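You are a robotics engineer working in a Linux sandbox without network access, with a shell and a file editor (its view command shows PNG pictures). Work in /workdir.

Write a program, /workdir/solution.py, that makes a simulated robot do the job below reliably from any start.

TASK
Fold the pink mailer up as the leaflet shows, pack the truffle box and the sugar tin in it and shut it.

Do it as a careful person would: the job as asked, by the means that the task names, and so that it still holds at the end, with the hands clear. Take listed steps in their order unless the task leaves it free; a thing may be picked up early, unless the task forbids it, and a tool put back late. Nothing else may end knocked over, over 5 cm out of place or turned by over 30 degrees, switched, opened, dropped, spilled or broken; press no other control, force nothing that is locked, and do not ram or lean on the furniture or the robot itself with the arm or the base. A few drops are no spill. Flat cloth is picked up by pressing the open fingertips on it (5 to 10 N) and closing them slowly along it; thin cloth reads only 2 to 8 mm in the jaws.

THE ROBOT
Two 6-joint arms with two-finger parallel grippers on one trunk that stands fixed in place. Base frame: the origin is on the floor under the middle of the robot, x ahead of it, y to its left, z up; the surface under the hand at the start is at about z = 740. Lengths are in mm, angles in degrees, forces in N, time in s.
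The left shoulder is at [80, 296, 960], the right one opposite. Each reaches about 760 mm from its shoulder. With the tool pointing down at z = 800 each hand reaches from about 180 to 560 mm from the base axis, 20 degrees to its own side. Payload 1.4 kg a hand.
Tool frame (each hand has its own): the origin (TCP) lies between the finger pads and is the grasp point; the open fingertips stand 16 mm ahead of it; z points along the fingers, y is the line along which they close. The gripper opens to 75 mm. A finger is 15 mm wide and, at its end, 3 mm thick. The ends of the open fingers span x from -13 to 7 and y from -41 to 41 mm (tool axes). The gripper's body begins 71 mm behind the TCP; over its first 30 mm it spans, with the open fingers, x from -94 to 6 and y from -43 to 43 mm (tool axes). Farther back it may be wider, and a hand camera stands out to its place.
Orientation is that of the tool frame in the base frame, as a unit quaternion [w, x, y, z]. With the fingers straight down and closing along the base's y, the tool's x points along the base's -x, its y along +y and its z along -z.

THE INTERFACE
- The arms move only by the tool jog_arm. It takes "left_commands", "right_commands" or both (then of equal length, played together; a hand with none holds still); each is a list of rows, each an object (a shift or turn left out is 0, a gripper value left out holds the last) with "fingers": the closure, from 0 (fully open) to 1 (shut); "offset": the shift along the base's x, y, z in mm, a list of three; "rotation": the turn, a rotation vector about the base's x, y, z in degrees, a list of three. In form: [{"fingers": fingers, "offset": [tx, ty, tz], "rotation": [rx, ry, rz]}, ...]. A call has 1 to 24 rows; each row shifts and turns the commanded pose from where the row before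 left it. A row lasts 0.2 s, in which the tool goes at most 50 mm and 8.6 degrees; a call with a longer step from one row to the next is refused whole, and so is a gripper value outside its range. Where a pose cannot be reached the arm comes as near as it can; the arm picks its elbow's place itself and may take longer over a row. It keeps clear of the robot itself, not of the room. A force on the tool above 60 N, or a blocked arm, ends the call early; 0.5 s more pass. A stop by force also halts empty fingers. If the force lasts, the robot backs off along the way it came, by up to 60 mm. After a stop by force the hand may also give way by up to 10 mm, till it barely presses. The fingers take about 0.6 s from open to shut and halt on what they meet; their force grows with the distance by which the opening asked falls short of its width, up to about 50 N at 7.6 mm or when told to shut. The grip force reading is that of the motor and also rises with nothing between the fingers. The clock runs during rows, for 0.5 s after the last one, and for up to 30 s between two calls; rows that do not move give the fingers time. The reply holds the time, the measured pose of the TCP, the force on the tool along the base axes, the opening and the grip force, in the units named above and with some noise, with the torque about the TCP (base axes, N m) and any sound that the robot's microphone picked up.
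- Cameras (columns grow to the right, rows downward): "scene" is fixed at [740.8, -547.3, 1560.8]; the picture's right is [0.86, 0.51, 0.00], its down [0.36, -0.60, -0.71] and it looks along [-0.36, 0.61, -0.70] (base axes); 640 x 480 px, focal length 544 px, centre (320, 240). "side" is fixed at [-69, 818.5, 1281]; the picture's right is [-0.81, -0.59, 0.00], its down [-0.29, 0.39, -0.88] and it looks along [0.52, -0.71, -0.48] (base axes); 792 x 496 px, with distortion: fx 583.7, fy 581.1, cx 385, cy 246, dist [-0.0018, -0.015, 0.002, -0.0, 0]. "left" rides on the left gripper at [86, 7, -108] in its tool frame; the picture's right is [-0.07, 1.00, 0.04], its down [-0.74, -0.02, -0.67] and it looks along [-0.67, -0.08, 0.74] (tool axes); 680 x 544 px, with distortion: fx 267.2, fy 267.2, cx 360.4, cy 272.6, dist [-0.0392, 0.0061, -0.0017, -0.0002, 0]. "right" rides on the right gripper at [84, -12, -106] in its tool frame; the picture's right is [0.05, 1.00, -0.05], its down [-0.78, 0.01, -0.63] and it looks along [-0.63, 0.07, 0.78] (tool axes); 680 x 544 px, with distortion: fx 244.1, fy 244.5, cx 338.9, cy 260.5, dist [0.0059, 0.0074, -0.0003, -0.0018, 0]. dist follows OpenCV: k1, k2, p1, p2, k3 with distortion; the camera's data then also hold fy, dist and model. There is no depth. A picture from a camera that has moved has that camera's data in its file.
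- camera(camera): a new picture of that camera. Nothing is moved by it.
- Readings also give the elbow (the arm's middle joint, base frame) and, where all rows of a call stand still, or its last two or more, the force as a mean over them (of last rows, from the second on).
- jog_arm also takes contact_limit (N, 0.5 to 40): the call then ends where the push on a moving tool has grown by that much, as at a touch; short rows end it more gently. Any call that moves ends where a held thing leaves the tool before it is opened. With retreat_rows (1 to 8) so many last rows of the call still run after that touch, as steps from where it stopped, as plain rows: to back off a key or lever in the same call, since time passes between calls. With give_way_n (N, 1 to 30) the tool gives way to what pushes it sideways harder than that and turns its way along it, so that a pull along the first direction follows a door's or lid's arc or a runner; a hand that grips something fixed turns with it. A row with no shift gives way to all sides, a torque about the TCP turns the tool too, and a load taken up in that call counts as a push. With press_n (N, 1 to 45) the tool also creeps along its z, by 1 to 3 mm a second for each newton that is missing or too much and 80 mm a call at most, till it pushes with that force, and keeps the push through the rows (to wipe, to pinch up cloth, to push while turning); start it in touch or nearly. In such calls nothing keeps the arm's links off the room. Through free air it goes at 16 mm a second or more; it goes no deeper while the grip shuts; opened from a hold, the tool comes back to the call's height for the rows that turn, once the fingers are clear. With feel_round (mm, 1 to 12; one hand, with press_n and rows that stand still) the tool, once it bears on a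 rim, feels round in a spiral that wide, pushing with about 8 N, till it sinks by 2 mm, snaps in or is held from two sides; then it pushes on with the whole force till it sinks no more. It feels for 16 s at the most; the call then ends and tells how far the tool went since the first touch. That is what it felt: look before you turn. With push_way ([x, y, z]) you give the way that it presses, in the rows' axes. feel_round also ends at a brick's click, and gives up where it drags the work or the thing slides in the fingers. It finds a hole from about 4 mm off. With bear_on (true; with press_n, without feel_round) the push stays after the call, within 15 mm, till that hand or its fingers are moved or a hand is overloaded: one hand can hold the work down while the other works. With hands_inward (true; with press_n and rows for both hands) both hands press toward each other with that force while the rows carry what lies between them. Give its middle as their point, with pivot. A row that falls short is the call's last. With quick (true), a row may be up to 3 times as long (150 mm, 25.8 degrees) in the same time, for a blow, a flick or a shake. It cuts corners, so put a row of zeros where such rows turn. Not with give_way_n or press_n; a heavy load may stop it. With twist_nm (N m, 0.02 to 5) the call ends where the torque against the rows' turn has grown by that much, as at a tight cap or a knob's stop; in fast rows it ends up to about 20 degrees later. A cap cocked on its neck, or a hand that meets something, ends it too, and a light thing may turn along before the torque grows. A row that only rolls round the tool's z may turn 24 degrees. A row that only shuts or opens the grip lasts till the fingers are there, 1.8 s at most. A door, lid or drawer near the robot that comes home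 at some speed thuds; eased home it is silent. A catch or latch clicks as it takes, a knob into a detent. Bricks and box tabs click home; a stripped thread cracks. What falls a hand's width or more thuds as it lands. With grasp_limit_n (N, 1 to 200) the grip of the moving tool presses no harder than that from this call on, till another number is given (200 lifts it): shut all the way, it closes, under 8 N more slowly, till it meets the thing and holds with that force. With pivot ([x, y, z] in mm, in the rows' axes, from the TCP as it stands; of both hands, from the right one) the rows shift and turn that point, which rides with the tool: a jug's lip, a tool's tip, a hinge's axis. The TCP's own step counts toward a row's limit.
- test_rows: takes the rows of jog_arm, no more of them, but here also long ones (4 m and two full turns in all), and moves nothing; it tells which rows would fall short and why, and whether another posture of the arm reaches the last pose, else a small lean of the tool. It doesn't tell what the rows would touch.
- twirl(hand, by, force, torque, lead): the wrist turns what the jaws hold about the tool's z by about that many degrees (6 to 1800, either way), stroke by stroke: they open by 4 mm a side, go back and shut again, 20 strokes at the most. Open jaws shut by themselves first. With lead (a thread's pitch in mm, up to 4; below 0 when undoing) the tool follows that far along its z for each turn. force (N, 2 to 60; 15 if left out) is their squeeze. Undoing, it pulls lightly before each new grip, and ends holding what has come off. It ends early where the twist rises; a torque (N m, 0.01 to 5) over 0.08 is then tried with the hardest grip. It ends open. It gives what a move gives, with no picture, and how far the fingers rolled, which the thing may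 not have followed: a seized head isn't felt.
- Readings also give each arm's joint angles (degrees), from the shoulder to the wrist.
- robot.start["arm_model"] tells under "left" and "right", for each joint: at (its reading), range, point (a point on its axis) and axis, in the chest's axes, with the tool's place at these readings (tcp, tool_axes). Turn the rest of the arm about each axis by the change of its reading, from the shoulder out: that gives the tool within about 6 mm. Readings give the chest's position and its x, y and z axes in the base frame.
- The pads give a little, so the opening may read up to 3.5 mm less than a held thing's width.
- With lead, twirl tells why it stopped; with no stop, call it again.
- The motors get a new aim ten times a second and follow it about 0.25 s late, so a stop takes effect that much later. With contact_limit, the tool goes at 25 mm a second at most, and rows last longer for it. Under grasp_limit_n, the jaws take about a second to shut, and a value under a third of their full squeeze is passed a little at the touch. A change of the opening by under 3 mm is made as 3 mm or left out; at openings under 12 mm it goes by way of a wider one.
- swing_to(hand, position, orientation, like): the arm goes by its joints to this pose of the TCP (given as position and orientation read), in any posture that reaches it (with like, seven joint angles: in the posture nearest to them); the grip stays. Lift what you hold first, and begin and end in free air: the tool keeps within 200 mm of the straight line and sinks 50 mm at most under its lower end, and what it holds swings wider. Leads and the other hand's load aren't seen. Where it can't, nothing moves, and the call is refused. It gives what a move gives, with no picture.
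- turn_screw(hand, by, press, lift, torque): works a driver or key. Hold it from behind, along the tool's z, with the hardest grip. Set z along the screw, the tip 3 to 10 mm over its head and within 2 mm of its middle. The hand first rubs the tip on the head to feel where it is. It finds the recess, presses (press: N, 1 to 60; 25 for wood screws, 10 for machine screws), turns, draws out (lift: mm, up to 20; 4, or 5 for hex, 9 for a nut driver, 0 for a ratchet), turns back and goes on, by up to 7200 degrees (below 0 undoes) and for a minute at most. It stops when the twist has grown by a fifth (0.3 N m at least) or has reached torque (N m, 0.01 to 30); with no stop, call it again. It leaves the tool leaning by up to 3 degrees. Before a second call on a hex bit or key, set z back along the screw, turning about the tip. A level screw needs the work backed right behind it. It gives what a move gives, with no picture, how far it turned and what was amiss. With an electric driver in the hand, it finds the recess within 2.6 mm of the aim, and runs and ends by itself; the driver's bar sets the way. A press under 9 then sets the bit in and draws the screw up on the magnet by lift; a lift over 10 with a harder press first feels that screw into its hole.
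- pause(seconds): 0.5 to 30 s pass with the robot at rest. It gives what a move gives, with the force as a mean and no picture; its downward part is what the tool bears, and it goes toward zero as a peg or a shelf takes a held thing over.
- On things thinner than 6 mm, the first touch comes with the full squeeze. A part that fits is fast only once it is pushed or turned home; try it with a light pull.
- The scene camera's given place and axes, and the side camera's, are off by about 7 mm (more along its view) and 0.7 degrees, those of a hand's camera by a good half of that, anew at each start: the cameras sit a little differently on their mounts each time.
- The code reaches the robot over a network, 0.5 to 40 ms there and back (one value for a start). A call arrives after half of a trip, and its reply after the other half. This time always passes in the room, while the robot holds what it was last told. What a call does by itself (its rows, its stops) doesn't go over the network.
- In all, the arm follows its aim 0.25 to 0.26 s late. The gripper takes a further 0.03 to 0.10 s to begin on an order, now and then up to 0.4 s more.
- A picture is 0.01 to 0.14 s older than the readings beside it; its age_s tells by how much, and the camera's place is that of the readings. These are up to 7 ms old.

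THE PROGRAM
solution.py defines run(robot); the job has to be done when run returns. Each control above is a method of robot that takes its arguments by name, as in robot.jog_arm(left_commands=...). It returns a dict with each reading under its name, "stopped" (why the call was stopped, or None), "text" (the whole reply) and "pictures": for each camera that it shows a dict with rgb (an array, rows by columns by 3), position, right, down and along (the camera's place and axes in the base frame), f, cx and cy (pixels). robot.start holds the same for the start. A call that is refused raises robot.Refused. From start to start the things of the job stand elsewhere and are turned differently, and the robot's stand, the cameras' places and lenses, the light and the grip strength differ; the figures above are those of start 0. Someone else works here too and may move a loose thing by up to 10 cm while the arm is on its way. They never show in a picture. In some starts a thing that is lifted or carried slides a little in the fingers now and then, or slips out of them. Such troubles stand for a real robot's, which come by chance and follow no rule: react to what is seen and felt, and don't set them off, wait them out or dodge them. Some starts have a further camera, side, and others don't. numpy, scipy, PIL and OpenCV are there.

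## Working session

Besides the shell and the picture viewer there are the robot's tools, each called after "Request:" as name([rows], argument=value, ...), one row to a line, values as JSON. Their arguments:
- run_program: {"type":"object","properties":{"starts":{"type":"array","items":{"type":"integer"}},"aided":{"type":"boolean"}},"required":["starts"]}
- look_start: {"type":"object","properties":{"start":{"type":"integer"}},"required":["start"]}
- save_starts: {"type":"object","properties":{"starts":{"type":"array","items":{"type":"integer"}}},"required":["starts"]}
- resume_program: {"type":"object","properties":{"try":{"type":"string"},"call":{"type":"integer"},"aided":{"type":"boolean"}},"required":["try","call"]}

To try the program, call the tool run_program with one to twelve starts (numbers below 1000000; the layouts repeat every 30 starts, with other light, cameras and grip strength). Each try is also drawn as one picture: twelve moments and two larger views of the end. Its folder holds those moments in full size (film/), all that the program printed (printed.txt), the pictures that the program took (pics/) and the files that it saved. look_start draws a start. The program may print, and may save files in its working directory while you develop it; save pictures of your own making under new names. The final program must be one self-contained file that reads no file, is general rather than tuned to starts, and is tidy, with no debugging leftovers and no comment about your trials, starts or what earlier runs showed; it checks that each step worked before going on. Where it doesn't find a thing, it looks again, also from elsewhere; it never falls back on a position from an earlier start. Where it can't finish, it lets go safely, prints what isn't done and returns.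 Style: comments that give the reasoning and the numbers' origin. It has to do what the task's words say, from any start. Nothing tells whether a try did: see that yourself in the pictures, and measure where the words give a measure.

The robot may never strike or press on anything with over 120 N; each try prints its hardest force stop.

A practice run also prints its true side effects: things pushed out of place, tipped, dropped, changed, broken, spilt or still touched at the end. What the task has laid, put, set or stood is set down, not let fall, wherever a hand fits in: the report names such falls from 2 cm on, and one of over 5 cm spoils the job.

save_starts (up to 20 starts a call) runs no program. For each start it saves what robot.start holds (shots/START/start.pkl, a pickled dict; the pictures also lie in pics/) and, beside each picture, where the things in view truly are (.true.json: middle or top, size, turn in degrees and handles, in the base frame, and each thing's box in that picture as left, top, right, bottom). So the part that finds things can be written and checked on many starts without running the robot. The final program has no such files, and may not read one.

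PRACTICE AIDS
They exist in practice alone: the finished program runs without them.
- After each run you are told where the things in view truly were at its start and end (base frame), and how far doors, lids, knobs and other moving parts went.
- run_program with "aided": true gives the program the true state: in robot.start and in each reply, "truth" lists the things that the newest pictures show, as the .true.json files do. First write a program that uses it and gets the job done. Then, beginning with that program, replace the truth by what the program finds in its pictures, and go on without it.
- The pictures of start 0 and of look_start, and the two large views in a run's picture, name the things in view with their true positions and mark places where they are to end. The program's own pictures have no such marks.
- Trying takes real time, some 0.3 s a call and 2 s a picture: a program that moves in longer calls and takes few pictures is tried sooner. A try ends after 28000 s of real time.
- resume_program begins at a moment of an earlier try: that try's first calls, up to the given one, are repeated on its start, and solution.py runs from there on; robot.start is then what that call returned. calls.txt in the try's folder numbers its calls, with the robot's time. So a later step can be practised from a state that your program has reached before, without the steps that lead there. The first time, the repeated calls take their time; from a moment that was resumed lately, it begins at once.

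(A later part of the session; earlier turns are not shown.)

```bash
cd /workdir; cat src/f_table.py src/g_survey.py src/h_strokes.py
```

```text
# ------------------------------------------------------------------------------------------------
# Seeing the goods, and what else is on the table.
# ------------------------------------------------------------------------------------------------

BOX, TIN = "truffle box", "sugar tin"
USUAL_SIZE = {BOX: vec(105, 46, 22), TIN: vec(52.5, 52.5, 19)}  # from pictures; they vary by up to 9 %
COMPASS = vec(*((cos(angle), sin(angle)) for angle in range(0, 360, 15)))


class Good:
    """The box or the tin, with its frame in the middle of its underside."""

    def __init__(self, name, size, pose):
        self.name, self.size, self.pose = name, size, pose
        rim = (COMPASS if name == TIN else COMPASS / np.abs(COMPASS).max(1, keepdims=True)) * size[:2] / 2
        self.corners = place(pose, [(*point, z) for z in (0, size[2]) for point in rim])
        self.middle = place(pose, size[2] / 2 * EZ)

    def carried(self, change):
        return Good(self.name, self.size, change @ self.pose)


def outlines_of(mask):
    outlines = cv2.findContours(mask, cv2.RETR_EXTERNAL, cv2.CHAIN_APPROX_SIMPLE)[0]
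    return [outline[:, 0] for outline in outlines if cv2.contourArea(outline) > 25]


def blobs(view, name):
    """Outlines of what is dark brown, for the box, or golden, for the tin."""
    red, green, blue = np.moveaxis(view.rgb, -1, 0)
    if name == BOX:
        brown = (red < 0.68) & (red > 1.06 * blue + 0.025) & (green > 0.94 * blue) & (red > 1.04 * green)
        mask = cv2.morphologyEx(cv2.medianBlur(brown.astype(np.uint8), 3), cv2.MORPH_CLOSE, disc(2))
        # Thin lines of that colour also run along the card's edges.
        return outlines_of(cv2.morphologyEx(cv2.drawContours(mask, outlines_of(mask), -1, 1, -1), cv2.MORPH_OPEN, disc(3)))
    # The rim behind the white label is thin and pale: it counts where it joins strong gold.
    yellowness = (1 - blue / green) * (red > 0.4) * (green > 0.55 * red) * (green < 1.02 * red)
    labels = cv2.connectedComponents(cv2.morphologyEx((yellowness > 0.1).astype(np.uint8), cv2.MORPH_CLOSE, disc(1)))[1]
    return outlines_of(np.isin(labels, np.unique(labels[yellowness > 0.33])).astype(np.uint8))


def fit_good(view, outline, guess, doubt):
    """Shifts, turns and scales a good, each by about its doubt, to fit an outline.
    Gives the good and its miss as a share of the outline's size."""
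    def changed(x):
        return Good(guess.name, guess.size * (1 + x[6] * doubt[6]), guess.pose @ motion(x[:6] * doubt[:6], np.zeros(3)))

    seen = (outline @ COMPASS.T).max(0) + 0.5
    fit = least_squares(lambda x: np.r_[(view.pixels(changed(x).corners) @ COMPASS.T).max(0) - seen, x],
                        np.zeros(7), max_nfev=12)
    return changed(fit.x), norm(fit.fun[:-7]) / math.sqrt(len(COMPASS)) / seen.mean()


def sightings(view, name, level):
    """What could be this good in a view, lying at this height, each with its miss.  The box may lie on its side."""
    for outline in blobs(view, name):
        on_top = view.on_level(outline, level + USUAL_SIZE[name][2] / 2)
        middle, sides, yaw = cv2.minAreaRect(on_top[:, :2].astype(np.float32))
        if 0.7 < max(sides) / USUAL_SIZE[name][0] < 2.2 and min(sides) > 18 and 150 < middle[0] < 900:
            pose = pose_of(rot_z(yaw + 90 * (sides[1] > sides[0])), (*middle, level))
            for size in [USUAL_SIZE[name], USUAL_SIZE[name][[0, 2, 1]]][:1 + (name == BOX)]:
                good, miss = fit_good(view, outline, Good(name, size, pose), vec(20, 20, 0.01, 0.01, 0.01, 20, 0.1))
                if miss < 0.05 and 0.86 < good.size[0] / size[0] < 1.16:
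                    yield good, miss
                    break


def find_good(views, name, level):
    """The sighting that most views agree with, or None.  A near view and a close fit count most."""
    found = [(good, 1 / ((miss + 0.02) * norm(view.eye - good.middle)))
             for view in views for good, miss in sightings(view, name, level)]
    scores = [own + sum(weight for other, weight in found if norm(other.middle - good.middle) < 20) for good, own in found]
    return found[int(np.argmax(scores))][0] if found else None


class Surroundings:
    """The table's front edge and the things that stand on it, other than the mailer and the goods.  Only what
    lies in the table's plane comes out in the same place when all views are projected on it."""

    def __init__(self, views, mailer, goods):
        self.level = mailer.middle[2] - HALF_CARD
        points = map_points(self.level)
        bare = mailer.distance(points.reshape(-1, 3)).reshape(MAP_SHAPE) > 10
        layers = []
        for view in views:
            hidden, pixels = view.hidden.copy(), view.pixels(points)
            for good in goods:
                cv2.fillConvexPoly(hidden, cv2.convexHull(view.pixels(1.4 * good.corners - 0.4 * good.middle).astype(int)), 1)
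            rgb = np.dstack([sample(channel, pixels) for channel in np.moveaxis(view.rgb, -1, 0)])
            rgb[(sample(hidden, pixels, 1) > 0.5) | ~bare] = np.nan
            layers.append([np.ptp(rgb, axis=-1) / rgb.max(-1), *np.gradient(np.log(rgb[..., 1]))])
        colourful, *slopes = np.ma.median(np.ma.masked_invalid(layers), 0).filled(0)

        things = cv2.morphologyEx((colourful > 0.25).astype(np.uint8), cv2.MORPH_OPEN, disc(1))
        self.edge, self.inward = self.front_edge(points, np.dstack(slopes) * (cv2.dilate(things, disc(2)) == 0)[..., None])
        things = cv2.dilate(things * (self.inside(points) > 8), disc(1))
        # The leaflet's white foot shows only as a long edge that comes near its coloured drawings.
        edges = (np.hypot(*slopes) > 0.05) & (self.inside(points) > 250)
        _, labels, sizes, _ = cv2.connectedComponentsWithStats(cv2.dilate(edges.astype(np.uint8), disc(1)))
        near = np.unique(labels[edges & (cv2.dilate(things, disc(20)) > 0)])
        things |= edges & np.isin(labels, near[sizes[near, cv2.CC_STAT_WIDTH] * MAP_CELL > 150])
        for good in goods:
            things[cdist(points.reshape(-1, 3), good.corners).min(1).reshape(MAP_SHAPE) < 22] = 0
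        self.clear = cv2.distanceTransform(1 - things, cv2.DIST_L2, 5) * MAP_CELL

    @staticmethod
    def front_edge(points, slopes):
        """The straight line across the robot's front along which brightness changes most."""
        best = (-1, None, None)
        for angle in steps(-36, 36, 0.4):
            inward = vec(cos(angle), sin(angle), 0)
            across = np.abs(slopes @ inward[:2]) - np.abs(slopes @ vec(-inward[1], inward[0]))
            votes, lines = np.histogram(points @ inward / inward[0], 90, (100, 460), weights=np.clip(across, -0.02, 0.02))
            best = max(best, (votes.max(), lines[votes.argmax() + 1] * inward[0], inward), key=lambda entry: entry[0])
        return best[1:]

    def inside(self, points):
        """How far points lie behind the table's front edge."""
        return points @ self.inward - self.edge

    def distance(self, points):
        """How far points are from the nearest thing, seen from above."""
        return sample(self.clear, ((points[..., :2] - MAP_CORNER) / MAP_CELL)[..., ::-1], 100) - MAP_CELL / 2

    def room(self, points):
        """Their distance in space.  None of those things but the leaflet, which leans away, is over 65 mm high."""
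        return np.hypot(np.maximum(self.distance(points), 0), np.maximum(points[:, 2] - self.level - 65, 0))


# ------------------------------------------------------------------------------------------------
# Looking round.
# ------------------------------------------------------------------------------------------------

CAMERA_PLACE = vec(86, 0, -108)
CLEAR_SIGHT = unit((-0.45, 0, 0.89))  # the middle of what the hand does not hide from its camera


def sighting(target, axes, distance, gap=OPEN):
    """The aim from which the hand's camera sees a point from this far."""
    return Aim(target - distance * axes @ CLEAR_SIGHT + axes @ (TIP - CAMERA_PLACE), axes, gap)


def calibration_aims(rig, arm, count=9):
    """Postures that show the blank and differ as much as they can, in a short round."""
    target = rig.mailer.point(0, 50, 0)
    homeward = heading(arm_root(arm.side) - target)
    choices = [sighting(target, tool_axes(homeward + turn, lean), distance) for turn in range(-100, 101, 25)
               for lean in itertools.product((-35, -15, 5, 25), (-35, -12, 12, 35)) for distance in (290, 370)]
    choices = [aim for aim in choices if aim.point[2] > rig.table + 120 and 260 < aim.point[0] < 540
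               and rig.room(arm, aim, rig.other(arm).aim) > 20]
    joints = vec(arm.joints, *(arm.joints_for(aim)[0] for aim in choices))
    apart, picked = cdist(*[joints * vec(3, 2, 1.5, 1, 1.2, 0.6)] * 2), [0]
    for _ in range(min(count, len(choices))):
        picked.append(int(apart[picked].min(0).argmax()))
    tour = [picked.pop(0)]
    while picked:
        tour.append(picked.pop(int(np.abs(joints[picked] - joints[tour[-1]]).max(1).argmin())))
    return [choices[i - 1] for i in tour[1:]]


def adopt_calibration(rig, views, touches=()):
    calibrations, blank, miss = calibrate(views, touches, rig.mailer.pose)
    for view in (*views, *touches):
        view.pose = blank @ inverse(rig.mailer.pose) @ view.pose
    rig.mailer = Mailer(blank)
    for arm in rig.arms:
        arm.calibration = calibrations[arm.side]
        arm.correction = arm.calibration.root
        arm.aim_here()
    return miss


def touch_blank(rig, arm):
    """A view with the fingertips resting on the blank, which tells how far they are from the camera."""
    points = sorted((rig.mailer.point(x, y, HALF_CARD) for x in (-50, 0, 50) for y in (-30, 30)),
                    key=lambda point: norm(point - arm_root(arm.side)))
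    hold = choose((aim for point in points for aim in presses(rig, arm, point, 3, 0)), lambda aim: [rig.room(arm, aim)])
    rig.travel(arm, hold.slack(40 * EZ))
    rig.move(arm, hold.slack(), hold.but(force=-3 * EZ), speed=10)
    view = rig.view(arm)
    view.doubt = view.doubt * 2
    share = fit_mailer([view], rig.mailer, 0.01)[1]
    rig.move(arm, hold.slack(), hold.slack(60 * EZ))
    rig.park(arm)
    return [view] if share > 0.65 else []


def survey(rig):
    """Finds the blank and calibrates both arms on it.  Gives the hands' views."""
    views = [View(picture) for picture in rig.robot.start["pictures"].values()]
    rig.mailer = Mailer(search_blank(views, 741.5)[0])
    views = []
    rig.park(*rig.arms)
    for arm in rig.arms:
        for aim in calibration_aims(rig, arm):
            rig.travel(arm, aim)
            view = rig.view(arm)
            yaw = round(heading(rig.mailer.axes[:, 0]))
            seen = search_blank([view], rig.mailer.middle[2], range(yaw - 9, yaw + 10, 3))[0]
            view.pose, view.doubt = rig.mailer.pose @ inverse(seen) @ view.pose, vec(8, 8, 8, 2, 2, 2)
            if [fit_mailer([view], rig.mailer, 0.01) for _ in range(2)][-1][1] > 0.65:
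                views.append(view)
        rig.park(arm)
    adopt_calibration(rig, views)
    miss = adopt_calibration(rig, views, [view for arm in rig.arms for view in touch_blank(rig, arm)])
    print(f"Calibrated on {len(views)} pictures to {miss:.1f} mm.")
    return views


def map_table(rig, views):
    """Finds the goods and whatever else is on the table."""
    views = [*views, *map(rig.view, rig.arms)]
    for view in rig.fixed_views():
        view.doubt = view.doubt * 2
        if [fit_mailer([view], rig.mailer, 0.01) for _ in range(2)][-1][1] > 0.65:
            views.append(view)
    for name in (BOX, TIN):
        if good := find_good(views, name, rig.table):
            rig.goods[name] = good
        else:
            seek(rig, name)
    rig.surroundings = Surroundings(views, rig.mailer, rig.goods.values())


def look(rig, *arms, shift=4, creases=None):
    """Measures the mailer anew from where these hands are, and corrects their own places by the same fit."""
    views = [rig.view(arm) for arm in arms]
    given = [view.pose for view in views]
    mailer, share = fit_mailer(views, rig.mailer, shift, creases)
    rig.mailer = mailer
    for arm, view, pose in zip(arms, views, given):
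        arm.correction = view.pose @ inverse(pose) @ arm.calibration.root
    return share


# ------------------------------------------------------------------------------------------------
# Working with one hand while the other holds.  A stroke is a list of stages: an aim for the working
# hand, and the mailer as it is then.  A plan makes a stroke for a mailer.
# ------------------------------------------------------------------------------------------------


def choose(options, room_of, enough=6):
    """The first of the options that leaves enough room, or else the one that leaves most."""
    best = (-np.inf, None)
    for option in options:
        least = np.inf
        for room in room_of(option):
            least = min(least, room)
            if least <= best[0]:
                break
        best = max(best, (least, option), key=lambda entry: entry[0])
        if best[0] >= enough:
            break
    explain(*best) if best[0] < enough else 0
    if best[0] < -4:
        raise Trouble("the hands find no room")
    return best[1]


def presses(rig, arm, point, force, gap):
    """Ways for a hand to press the card down with both fingertips at a point."""
    for lean, turn in itertools.product((15, 28, 40), (0, 25, -25, 45, -45, 75, -75)):
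        toward = heading(arm_root(arm.side) - point) + turn
        press = Aim(point, tool_axes(toward, lean * vec(cos(toward), sin(toward))), gap, (6.5, 0, 16), -force * EZ)
        if rig.room(arm, press) > 0:
            yield press


def floor_holds(rig, arm, stages, rows=(0, 12, 24, -20, 33), columns=(0, 20, -20, 45, -45, 70, -70)):
    """Holds on the flat card, each after the aim that leads to it.  Those near the line of the stroke's push
    come first; with open jaws and 30 N a hold stands about 1 N m of twist."""
    points = [rig.mailer.point(x * arm.sign, y, HALF_CARD) for y in rows for x in columns]
    twists = [max(abs(np.cross(aim.point - point, aim.force)[2]) for aim, _ in stages) for point in points]
    force = 12 + 1.4 * max(norm(aim.force) for aim, _ in stages)
    for twist, point in sorted(zip(twists, points), key=lambda entry: entry[0]):
        for press in presses(rig, arm, point, force, 70 if twist > 500 else 40) if twist < 1100 else ():
            yield press.slack(25 * EZ), press


def side_panels(side):
    return [f"{side} {part}" for part in ("outer wall", "wall top", "inner wall", "front ear", "back ear")]


def wall_grip(mailer, side, gap, lift=0, lean=0):
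    """Jaws astride a side wall, the outer finger along its outside, the palm just on its top."""
    sign = SIDES[side]
    return Aim(mailer.point(sign * (OUTER_X + HALF_CARD), -34, 72 + lift),
               mailer.axes @ rot_y(sign * lean) @ tool_axes(-90, (0, -40)), gap, PALM - sign * max(gap, ROLLED_WALL) / 2 * EY)


def wall_holds(rig, arm, stages):
    """The hold on a finished side wall."""
    hold = wall_grip(rig.mailer, arm.side, ROLLED_WALL - 2.5).but(force=-12 * EZ)
    yield hold.slack(70 * EZ - 30 * hold.axes[:, 2]).but(gap=44), hold


def rim_holds(rig, arm, stages):
    """Both fingertips on a side wall's top, with the hand leaning out of the lid's way."""
    for lean, row in itertools.product((52, 47, 58), (-22, -30)):
        axes = rig.mailer.axes @ tool_axes(90 - 90 * arm.sign, (lean * arm.sign, 0))
        hold = Aim(rig.mailer.point(91 * arm.sign, row, WALL_HEIGHT), axes, 44, (7, 0, 16), -18 * EZ)
        yield hold.slack(rig.mailer.way(12 * arm.sign, 0, 20)), hold


def coarse_first(stroke):
    """The stages in the order in which room is checked: the ends, then ever more between."""
    return [stroke[0], stroke[-1], *(stroke[k] for k in sorted(range(1, len(stroke) - 1), key=lambda k: -(k & -k)))]


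def set_up(rig, arm, plans, touching, holds=floor_holds):
    """Picks a plan and brings the hand to its start.  The other hand takes hold of the mailer, unless it
    already holds it.  Gives the stroke's aims, for the mailer as it is seen from there."""
    holder, before = rig.other(arm), rig.mailer
    holding = holder.aim.force.any()

    def options():
        for plan in plans:
            stages = coarse_first(plan(before))
            if all(rig.room(arm, aim, None, state, touching) > -4 for aim, state in stages):
                for above, hold in [(holder.aim, holder.aim)] if holding else holds(rig, holder, stages):
                    yield plan, stages, above, hold

    def room_of(option):
        _, stages, above, hold = option
        yield from (rig.room(arm, aim, braced(hold, aim), state, touching) for aim, state in stages)
        if not holding:
            yield from (rig.room(holder, above, aim, state) for aim, state in stages[:2])
            astride = hold.but(gap=above.gap)
            held = side_panels(holder.side) if hold.gap != above.gap else ()
            yield from (rig.room(holder, braced(astride, aim).but(8 * EZ * bool(held)), None, state) for aim, state in stages)

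    plan, stages, above, hold = choose(options(), room_of)
    debug(plan.keywords, place(inverse(before.pose), hold.point)[:2], before.axes.T @ hold.axes[:, 2] * 10)
    if holding:
        rig.travel(arm, stages[0][0])
        look(rig, arm)
    else:
        rig.bring({holder: above, arm: stages[0][0]})
        look(rig, arm, holder)
        above, hold = (aim.carried(rig.mailer.pose @ inverse(before.pose)) for aim in (above, hold))
        holder.way_out = [hold.slack(), hold.slack().but(gap=above.gap), above]
        rig.move(holder, *holder.way_out[::-1], hold, speed=15)
    return [aim for aim, _ in plan(rig.mailer)]


def braced(hold, aim):
    """The hold, pushing against the working hand: the card slides easily on the table."""
    return hold.but(force=vec(*-0.7 * aim.force[:2], hold.force[2])) if aim.force.any() or hold.force[:2].any() else hold


def work(rig, arm, *aims, **options):
    holder = rig.other(arm)
    rig.follow({arm: aims, holder: [braced(holder.aim, aim) for aim in aims]}, **options)


def drive(rig, arm, aims, parts, most, **options):
    """Works through the aims in some parts.  Creases differ, so the push that was missing at the end of one
    part, up to `most`, is added in the next."""
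    ways, extra = [unit(way + 1e-9) for way in np.gradient([aim.point for aim in aims], axis=0)], 0
    for part in [*np.array_split(range(len(aims)), parts), [-1]]:
        work(rig, arm, *(aims[k].but(force=aims[k].force + extra * ways[k]) for k in part), **options)
        extra = np.clip((arm.push - aims[part[-1]].force) @ ways[part[-1]], 0, most)
        if CHUNK: show(rig, arm); truth(rig, arm.side)


def let_go(rig, holder):
    rig.move(holder, *holder.way_out, speed=20)
```

```bash
cd /workdir; cat src/i_flaps.py
```

```text
# ------------------------------------------------------------------------------------------------
# Folding the tray.  The card keeps only a good half of any bend, somewhat more if it is held for some
# seconds.  So a flap that is to stand upright by itself has to be folded nearly flat first.
# ------------------------------------------------------------------------------------------------


def crease_torque(mailer, name, angle):
    """About what it takes (N mm) to bend a crease to this angle, as felt by the arm.  A crease is springy
    up to where it was bent before, a fresh one for 8 degrees, and it softens as it is bent farther."""
    rest = max(mailer.angles[name], 0)
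    strength = PANEL[name].crease_length * np.interp(angle, (45, 110), (1.8, 1.0)) * (0.6 if "inner" in name else 1)
    return strength * np.clip((angle - rest) / ((30 if "inner" in name else 8) + 0.85 * rest), 0, 1)


def side_angles(side, outer, top, inner):
    return {f"{side} outer wall": outer, f"{side} wall top": top, f"{side} inner wall": inner}


def hook(mailer, arm, panel, tilt, pitch, gap=36):
    """Jaws that open across a crease on the table.  The aim's point is the tip of the outer finger's inner face."""
    homeward = panel.axis * np.sign(mailer.way(*panel.axis) @ (arm_root(arm.side) - mailer.middle))
    axes = mailer.axes @ tool_axes(heading(homeward), tilt * panel.away + pitch * homeward)
    at = vec(2 + min(pitch, 4.5), math.copysign(gap / 2, axes[:, 1] @ mailer.way(*panel.away)), 16)
    return Aim(mailer.middle, axes, gap, at)


def scoop_stroke(mailer, arm, name, last, across, pitch):
    """A fingertip pushes on the cut edge of a flat flap and lifts it by friction.  That is about 0.65, so the
    push is some three times the lift."""
    panel = PANEL[name]
    spot, finger = panel.spot(panel.length, across), hook(mailer, arm, panel, 4, pitch)
    push = 4.5 + 1.8 * crease_torque(Mailer(mailer.pose), name, 30) / panel.length
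    stages = []
    for angle in np.r_[0:10:2.5, steps(10, last, 5)]:
        state = mailer.folded({name: angle})
        lean = push * np.interp(angle, (25, 60), (1, 0.7))
        force = state.way(*(crease_torque(mailer, name, angle) / panel.length * EZ - lean * panel.away), on=name)
        stages.append((finger.but(point=state.point(*spot, on=name), force=force), state))
    # The flap follows the finger back, instead of snapping.
    behind, rest = mailer.way(*panel.away), mailer.folded({name: last / 2})
    back = [(aim.but(force=0.3 * aim.force), state) for aim, state in stages[::-2] if state.angles[name] > 0.6 * last]
    return [(stages[0][0].slack(8 * behind + 30 * EZ), mailer), *stages, *back,
            (finger.but(point=rest.point(*spot, on=name) + 10 * behind + 30 * EZ), rest)]


def fold_stroke(mailer, arm, name, last, across, pitch, tilt):
    """A finger gets behind the edge of a flap that stands off the table, and folds it over."""
    panel, stages = PANEL[name], []
    for angle in steps(mailer.angles[name], last, 8):
        state, finger = mailer.folded({name: angle}), hook(mailer, arm, panel, np.interp(angle, (40, 90), (tilt, 12)), pitch)
        depth = min(15, 0.6 * panel.length * sin(min(angle, 90)))
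        inward = finger.axes[:, 2] if angle < 78 else -state.way(*panel.away, on=name)
        force = state.way(0, 0, crease_torque(mailer, name, angle) / (panel.length - 8), on=name)
        stages.append((finger.but(point=state.point(*panel.spot(panel.length, across), on=name) + depth * inward,
                                  force=force), state))
    # The flap follows the finger back, instead of snapping up.
    back = [(aim.slack(), state) for aim, state in stages[::-2] if state.angles[name] > 0.6 * last]
    behind = stages[0][0].slack(mailer.way(*panel.away) * 10)
    return [(behind.but(30 * EZ), mailer), (behind, mailer), *stages, *back, (back[-1][0].but(35 * EZ), back[-1][1])]


def finish_stroke(rig, arm, creases):
    let_go(rig, rig.other(arm))
    look(rig, arm, rig.other(arm), creases={crease: 5 for crease in creases})


def holds_for(name):
    return partial(floor_holds, rows=(85, 40, 20)) if PANEL[name].parent == "back wall" else floor_holds


def scoop(rig, arm, name, last, acrosses, seconds=0.5):
    """Lifts a flat flap off the table."""
    plans = (partial(scoop_stroke, arm=arm, name=name, last=last, across=across, pitch=pitch)
             for pitch in (0, 8, 16) for across in acrosses)
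    start, at_edge, *aims = set_up(rig, arm, plans, [name], holds_for(name))
    highest = int(np.argmax([aim.point[2] for aim in aims[:-1]]))
    behind = rig.mailer.way(*PANEL[name].away)
    # The fingertip sticks to the table, so it may only just touch it on its way to the edge.
    outside = at_edge.slack(5 * behind)
    work(rig, arm, start, outside.but(6 * EZ), outside.but(-1.5 * EZ), speed=12)
    floor = np.clip((arm.point - outside.point)[2] - 1.5, -4, 0) * EZ
    work(rig, arm, at_edge.but(floor, force=at_edge.force - 2.5 * EZ), speed=4, rest=2)
    show(rig, arm)
    found = floor + behind * np.clip((arm.point - at_edge.point) @ behind, -5, 1)
    drive(rig, arm, [aim.but(found) for aim in aims[:highest + 1]], 1, 1.5, speed=12)
    rig.robot.pause(seconds=seconds)
    work(rig, arm, *aims[highest + 1:], speed=20)
    finish_stroke(rig, arm, [name])


def fold_over(rig, arm, name, last, acrosses, seconds):
    """Folds a flap that stands off the table to the angle `last`, and keeps it there for a while."""
    plans = (partial(fold_stroke, arm=arm, name=name, last=last, across=across, pitch=pitch, tilt=tilt)
             for tilt in (12, 2) for pitch in (20, 35, 5) for across in acrosses[::-1])
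    aims = set_up(rig, arm, plans, [name], holds_for(name))
    deepest = max(k for k, aim in enumerate(aims) if aim.force.any())
    work(rig, arm, *aims[:deepest + 1], speed=12)
    # Beyond 135 degrees the front wall's ears meet the sides, and each degree takes about a newton more.
    while (missing := last - rig.mailer.angle_to(name, arm.point)) > 1 and arm.aim.force[2] > -35:
        rig.move(arm, arm.aim.but(force=arm.aim.force - max(missing, 2) * EZ))
    rig.robot.pause(seconds=seconds)
    show(rig, arm); truth(rig, arm.side)
    work(rig, arm, *aims[deepest + 1:], speed=20)
    finish_stroke(rig, arm, [name])


def crease_front_wall(rig, arm):
    acrosses = [x * arm.sign for x in (26, 50)]
    scoop(rig, arm, "front wall", 45, acrosses)
    truth(rig)
    fold_over(rig, arm, "front wall", 154, acrosses, 6)


def crease_back_ear(rig, arm):
    name = f"{arm.side} back ear"
    scoop(rig, arm, name, 50, [85])
    truth(rig)
    fold_over(rig, arm, name, 148, [85], 5)


def crease_side(rig, arm):
    scoop(rig, arm, f"{arm.side} inner wall", 66, [0, -15], 6)


def raise_stroke(mailer, side, last, lean, slant):
    """Takes the inner wall by its faces and pulls the outer wall up by it, till the hand leans inward by `lean`."""
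    outer, top, name = side_angles(side, 0, 0, 0)
    panel, fold = PANEL[name], mailer.angles[name]
    z, x = -panel.away * cos(slant) + EY * sin(slant), -EY * cos(slant) - panel.away * sin(slant)

    def stage(angle, gap, off=0, pull=0):
        state = mailer.folded({outer: angle, name: min(fold, 90 + lean - angle - mailer.angles[top])})
        point = state.point(*panel.spot(42, 0) + HALF_CARD * EZ - off * z, on=name)
        force = state.way(0, 0, pull * crease_torque(mailer, outer, angle) / (INNER_X - OUTER_X), on=outer)
        return Aim(point, state.frame(name)[:3, :3] @ np.c_[x, np.cross(z, x), z], gap, force=force), state

    first, rest = mailer.angles[outer], 0.58 * last
    return [stage(first, 26, 40), stage(first, 26), *(stage(angle, 0, pull=1) for angle in steps(first, last, 6)),
            *(stage(angle, 0) for angle in steps(last - 8, rest, 8)), stage(rest, 36), stage(rest, 36), stage(rest, 36, 45)]


def raise_side(rig, arm):
    walls = list(side_angles(arm.side, 0, 0, 0))
    plans = (partial(raise_stroke, side=arm.side, last=88, lean=lean, slant=slant) for lean in (25, 15, 5) for slant in (10, 32))
    start, astride, *aims = set_up(rig, arm, plans, walls)
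    highest = max(k for k, aim in enumerate(aims) if aim.force.any())
    rig.move(arm, start, astride, speed=15)
    rig.move(arm, aims[0], rest=3)
    drive(rig, arm, aims[:highest + 1], 3, 3)
    rig.robot.pause(seconds=6)
    work(rig, arm, *aims[highest + 1:])
    finish_stroke(rig, arm, walls)


def turn_stroke(mailer, name, last, radius, across, slant, camera_side):
    """Takes an upright flap by its faces from above and turns it round its crease.  A pure twist does not
    tip the panel that the flap hangs on.  The wrist slants away from the crease."""
    panel = PANEL[name]
    down = EY * -np.sign(across)
    z, x = down * cos(slant) - panel.away * sin(slant), camera_side * (panel.away * cos(slant) + down * sin(slant))

    def stage(angle, gap, off=0):
        state = mailer.folded({name: angle, panel.parent: min(mailer.angles[panel.parent], 92 if angle > 20 else 180)})
        axes = state.folded({name: max(angle, 0)}).frame(name)[:3, :3] @ np.c_[x, np.cross(z, x), z]
        return Aim(state.point(*panel.spot(radius, across) + HALF_CARD * EZ, on=name) - off * axes[:, 2], axes, gap), state

    # The wrist cannot turn much more than 150 degrees, so a flap that is bent backward is first pushed straight.
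    first, rest = mailer.angles[name], 0.6 * last
    return [stage(first, 56, 50), stage(first, 56), stage(max(first, 0), 56),
            *(stage(angle, 0) for angle in np.r_[steps(max(first, 0), last, 7.5), steps(last, rest, 7.5)]),
            stage(rest, 24), stage(rest, 24), stage(rest, 24, 50)]


def turn_flap(rig, arm, name, plans, seconds):
    start, astride, straight, *aims = set_up(rig, arm, plans, [name], partial(floor_holds, columns=(70, 130)))
    deepest = int(np.argmax([norm(rotvec_of(aim.axes @ start.axes.T)) for aim in aims]))
    rig.move(arm, start, astride, straight, speed=15)
    rig.move(arm, aims[0], rest=3)
    show(rig, arm)
    work(rig, arm, *aims[:deepest + 1])
    rig.robot.pause(seconds=seconds)
    show(rig, arm); truth(rig, arm.side)
    work(rig, arm, *aims[deepest + 1:])
    finish_stroke(rig, arm, [name])


def crease_front_ear(rig, arm):
    name = f"{arm.side} front ear"
    turn_flap(rig, arm, name, (partial(turn_stroke, name=name, last=150, radius=40, across=-100, slant=slant, camera_side=-1)
                               for slant in (15, 22, 8, 0, 30)), 6)


def ear_grip(mailer, side, slant, angle, gap, off=0):
    """A stage with the jaws on a back ear, while the back wall stands at this angle.  For the first half
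    of the way the ear swivels in the grip; then the hand turns with it, away from the lid."""
    ear = f"{side} back ear"
    state = mailer.folded({"back wall": angle, ear: np.interp(angle, (10, 45), (mailer.angles[ear], 90))})
    axes = mailer.axes @ tool_axes(-90, (0, -max(slant * (1 - angle / 96), angle - 48)))
    point = state.point(*PANEL[ear].spot(41, 102) + HALF_CARD * EZ, on=ear)
    return Aim(point - off * axes[:, 2], axes, gap, PAD), state


def pull_stroke(mailer, side, slant):
    """Pulls the back wall half way up by an ear.  The lid's weight and the swivelling add 250 N mm."""
    first, stages = max(mailer.angles["back wall"], 0), []
    for angle in steps(first, 48, 4):
        aim, state = ear_grip(mailer, side, slant, angle, 0)
        lever = np.cross(mailer.way(1, 0, 0), aim.point - mailer.point(0, WALL_Y, 0))
        stages.append((aim.but(force=lever / (lever @ lever) * (crease_torque(mailer, "back wall", angle) + 250)), state))
    return [ear_grip(mailer, side, slant, first, 36, 45), ear_grip(mailer, side, slant, first, 36), *stages]


def raise_back_wall(rig, arm):
    """Leaves the hand pushing a back ear down on the base.  That holds the back wall upright, and the tray too."""
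    ear = f"{arm.side} back ear"
    plans = (partial(pull_stroke, side=arm.side, slant=slant) for slant in (0, 8, 16, 24))
    start, astride, *aims = set_up(rig, arm, plans, [ear])
    slant = math.degrees(math.acos(-start.axes[2, 2] * 0.99999))
    rig.move(arm, start, astride, speed=15)
    rig.move(arm, astride.but(gap=0), rest=5, grasp_limit_n=16)
    drive(rig, arm, aims, 2, 4)
    work(rig, arm, aims[-1].but(force=-10 * EZ), grasp_limit_n=200)
    rig.mailer = rig.mailer.folded({"back wall": 48, ear: 90})
    let_go(rig, rig.other(arm))
    rig.park(rig.other(arm))
    show(rig, arm); truth(rig, "scene")
    rig.move(arm, *(ear_grip(rig.mailer, arm.side, slant, angle, 0)[0].but(force=-12 * EZ) for angle in steps(48, 92, 6)))
    # With the ear on the base the wall leans in by 2 degrees, and the wings would be in the side walls' way.
    upright = Aim(arm.point, arm.pose[:3, :3], 0, PAD, -5 * EZ)
    back = upright.carried(motion(np.r_[0, 0, 0, rig.mailer.way(-6, 0, 0)], rig.mailer.point(0, WALL_Y, 0)))
    rig.move(arm, upright, back, back.but(force=-8 * EZ))
    show(rig, arm)
    rig.mailer = rig.mailer.folded({"back wall": 88})
    arm.way_out = [back.slack(), *[back.slack().but(gap=30)] * 2, back.slack(-50 * back.axes[:, 2]).but(gap=30)]


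def plumb_stroke(mailer, side, lean):
    """Takes the front wall between the jaws for a moment, which leaves it at 88 degrees.  The side's top
    only fits if it stands between 86 (else the ear is too high) and 90."""
    sign, state = SIDES[side], mailer.folded({"front wall": 88})
    axes = mailer.axes @ tool_axes(90 - 90 * sign, (lean * sign, -2))
    grip = Aim(state.point(55 * sign, -114, 0, on="front wall"), axes, 0, PAD)
    return [(grip.but(-40 * axes[:, 2], gap=36), mailer), (grip.but(gap=36), mailer), (grip, state)]


def plumb_front_wall(rig, arm):
    plans = (partial(plumb_stroke, side=arm.side, lean=lean) for lean in (10, 16, 22, 30))
    start, astride, grip = set_up(rig, arm, plans, ["front wall"])
    rig.move(arm, start, astride, grip, speed=15, rest=2)
    show(rig, arm); truth(rig, arm.side)
    rig.move(arm, astride, astride, start)
    rig.mailer = rig.mailer.folded({"front wall": 88})


def roll_stroke(mailer, side, across, slant):
    """One finger pushes a side up till it leans on the front and back walls, and wipes it over the ears.
    With the other finger behind the outer wall the hand then rolls the inner wall down."""
    walls = list(side_angles(side, 0, 0, 0))
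    sign, first, panel = SIDES[side], vec(*(mailer.angles[wall] for wall in walls)), PANEL[walls[2]]

    def stage(angles, off=(0, 0)):
        state, fold = mailer.folded(side_angles(side, *angles)), angles[1] + angles[2]
        # Far from the creases the push would fold them before the outer wall is up.
        radius, lean = np.interp(fold, (50, 130, 160), (22, 38, 52)), np.interp(sum(angles), (80, 190, 255), (35, 28, 0))
        late = np.clip((fold - 70) / 70, 0, 1)
        point = state.point(*panel.spot(radius + off[0], across + (6 - across) * late) - off[1] * EZ, on=panel.name)
        behind = OUTER_X + HALF_CARD + np.interp(fold, (80, 100, 130), (25, 0, 2))
        gap = min(OPEN, (behind - sign * place(inverse(mailer.pose), point)[0]) / cos(lean)) if fold > 75 else OPEN
        push = np.interp(angles[1] - first[1], (0, 12), (0, 125)) / (radius + 5) * np.interp(fold, (110, 140), (1, 0))
        force = state.way(*push * (EZ + 0.4 * panel.away), on=panel.name) - 2 * late * EZ
        axes = mailer.axes @ rot_y(sign * lean) @ tool_axes(-90, (0, -slant - (40 - slant) * late))
        return Aim(point, axes, gap, (6, sign * gap / 2, 16), force), state

    corners = [first, vec(90, first[1] + 6, first[2] + 12), vec(90, 16, 66), vec(90, 16, 130), vec(90, 55, 125)]
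    return [stage(first, (70, 18)), stage(first, (0, 18)), stage(first),
            *(stage(angles) for leg in zip(corners, corners[1:]) for angles in steps(*leg, 8)[1:])]


def roll_side(rig, arm):
    plans = (partial(roll_stroke, side=arm.side, across=across, slant=slant) for across in (20, 14) for slant in (42, 45))
    aims = set_up(rig, arm, plans, side_panels(arm.side), wall_holds)
    work(rig, arm, *aims, aims[-1].but(gap=0, at=aims[-1].at * vec(1, 0, 1) + arm.sign * ROLLED_WALL / 2 * EY), speed=16, rest=2)
    show(rig, arm); truth(rig, arm.side)
    rig.mailer = rig.mailer.folded(side_angles(arm.side, 90, 90, 90))


def palm_press(rig, arm, force, cant):
    """The palm presses on the rolled wall.  Shut jaws would take the load off it, so they are ajar and canted:
    a push that acts farther in makes the inner fingertip, 60 mm lower, hold the inner wall with the force
    `cant`.  Some forward push keeps the commanded hand away from the robot's body."""
    grip = wall_grip(rig.mailer, arm.side, 14, lean=-4)
    point = rig.mailer.point((87 - 60 * cant / force) * arm.sign, -38, WALL_HEIGHT)
    options = (Aim(point, grip.axes, grip.gap, place(inverse(grip.pose), point),
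                   force * rig.mailer.way(-0.3 * share * arm.sign, share, -1)) for share in steps(0.1, 0.3, 0.02))
    return choose(options, lambda aim: [arm.shape_at(aim)[2]], enough=2)


def latch_side(rig, arm):
    """The roll leaves the wall's top steep and the tabs short of their slots.  It takes some 40 N on the top
    to make both click home."""
    heard, astride = rig.clicks, wall_grip(rig.mailer, arm.side, 14)
    rig.move(arm, astride.but(6 * EZ), astride.but(force=-8 * EZ), speed=5, rest=1)
    for force, cant in ((44, 13), (48, 17), (48, 10), (50, 22), (50, 14)):
        rig.move(arm, wall_grip(rig.mailer, arm.side, 0).but(force=-8 * EZ), rest=2)
        truth(rig, arm.side)
        rig.move(arm, palm_press(rig, arm, 10, 10), rest=2)
        rig.move(arm, palm_press(rig, arm, force, cant), speed=15, rest=6)
        show(rig, arm); truth(rig, arm.side)
        if rig.clicks < heard + 2:
            rig.move(arm, *(palm_press(rig, arm, force, less) for less in np.linspace(cant, 0, 23)))
            show(rig, arm); truth(rig, arm.side)
        rig.move(arm, astride.but(force=-8 * EZ))
        if rig.clicks >= heard + 2:
            break
    free = wall_grip(rig.mailer, arm.side, 0).but(gap=44)
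    rig.move(arm, astride, free, free.but(10 * EZ), free.but(70 * EZ - 30 * free.axes[:, 2]))
    if rig.clicks < heard + 2:
        raise Trouble(f"the tabs of the {arm.side} wall did not click")
```

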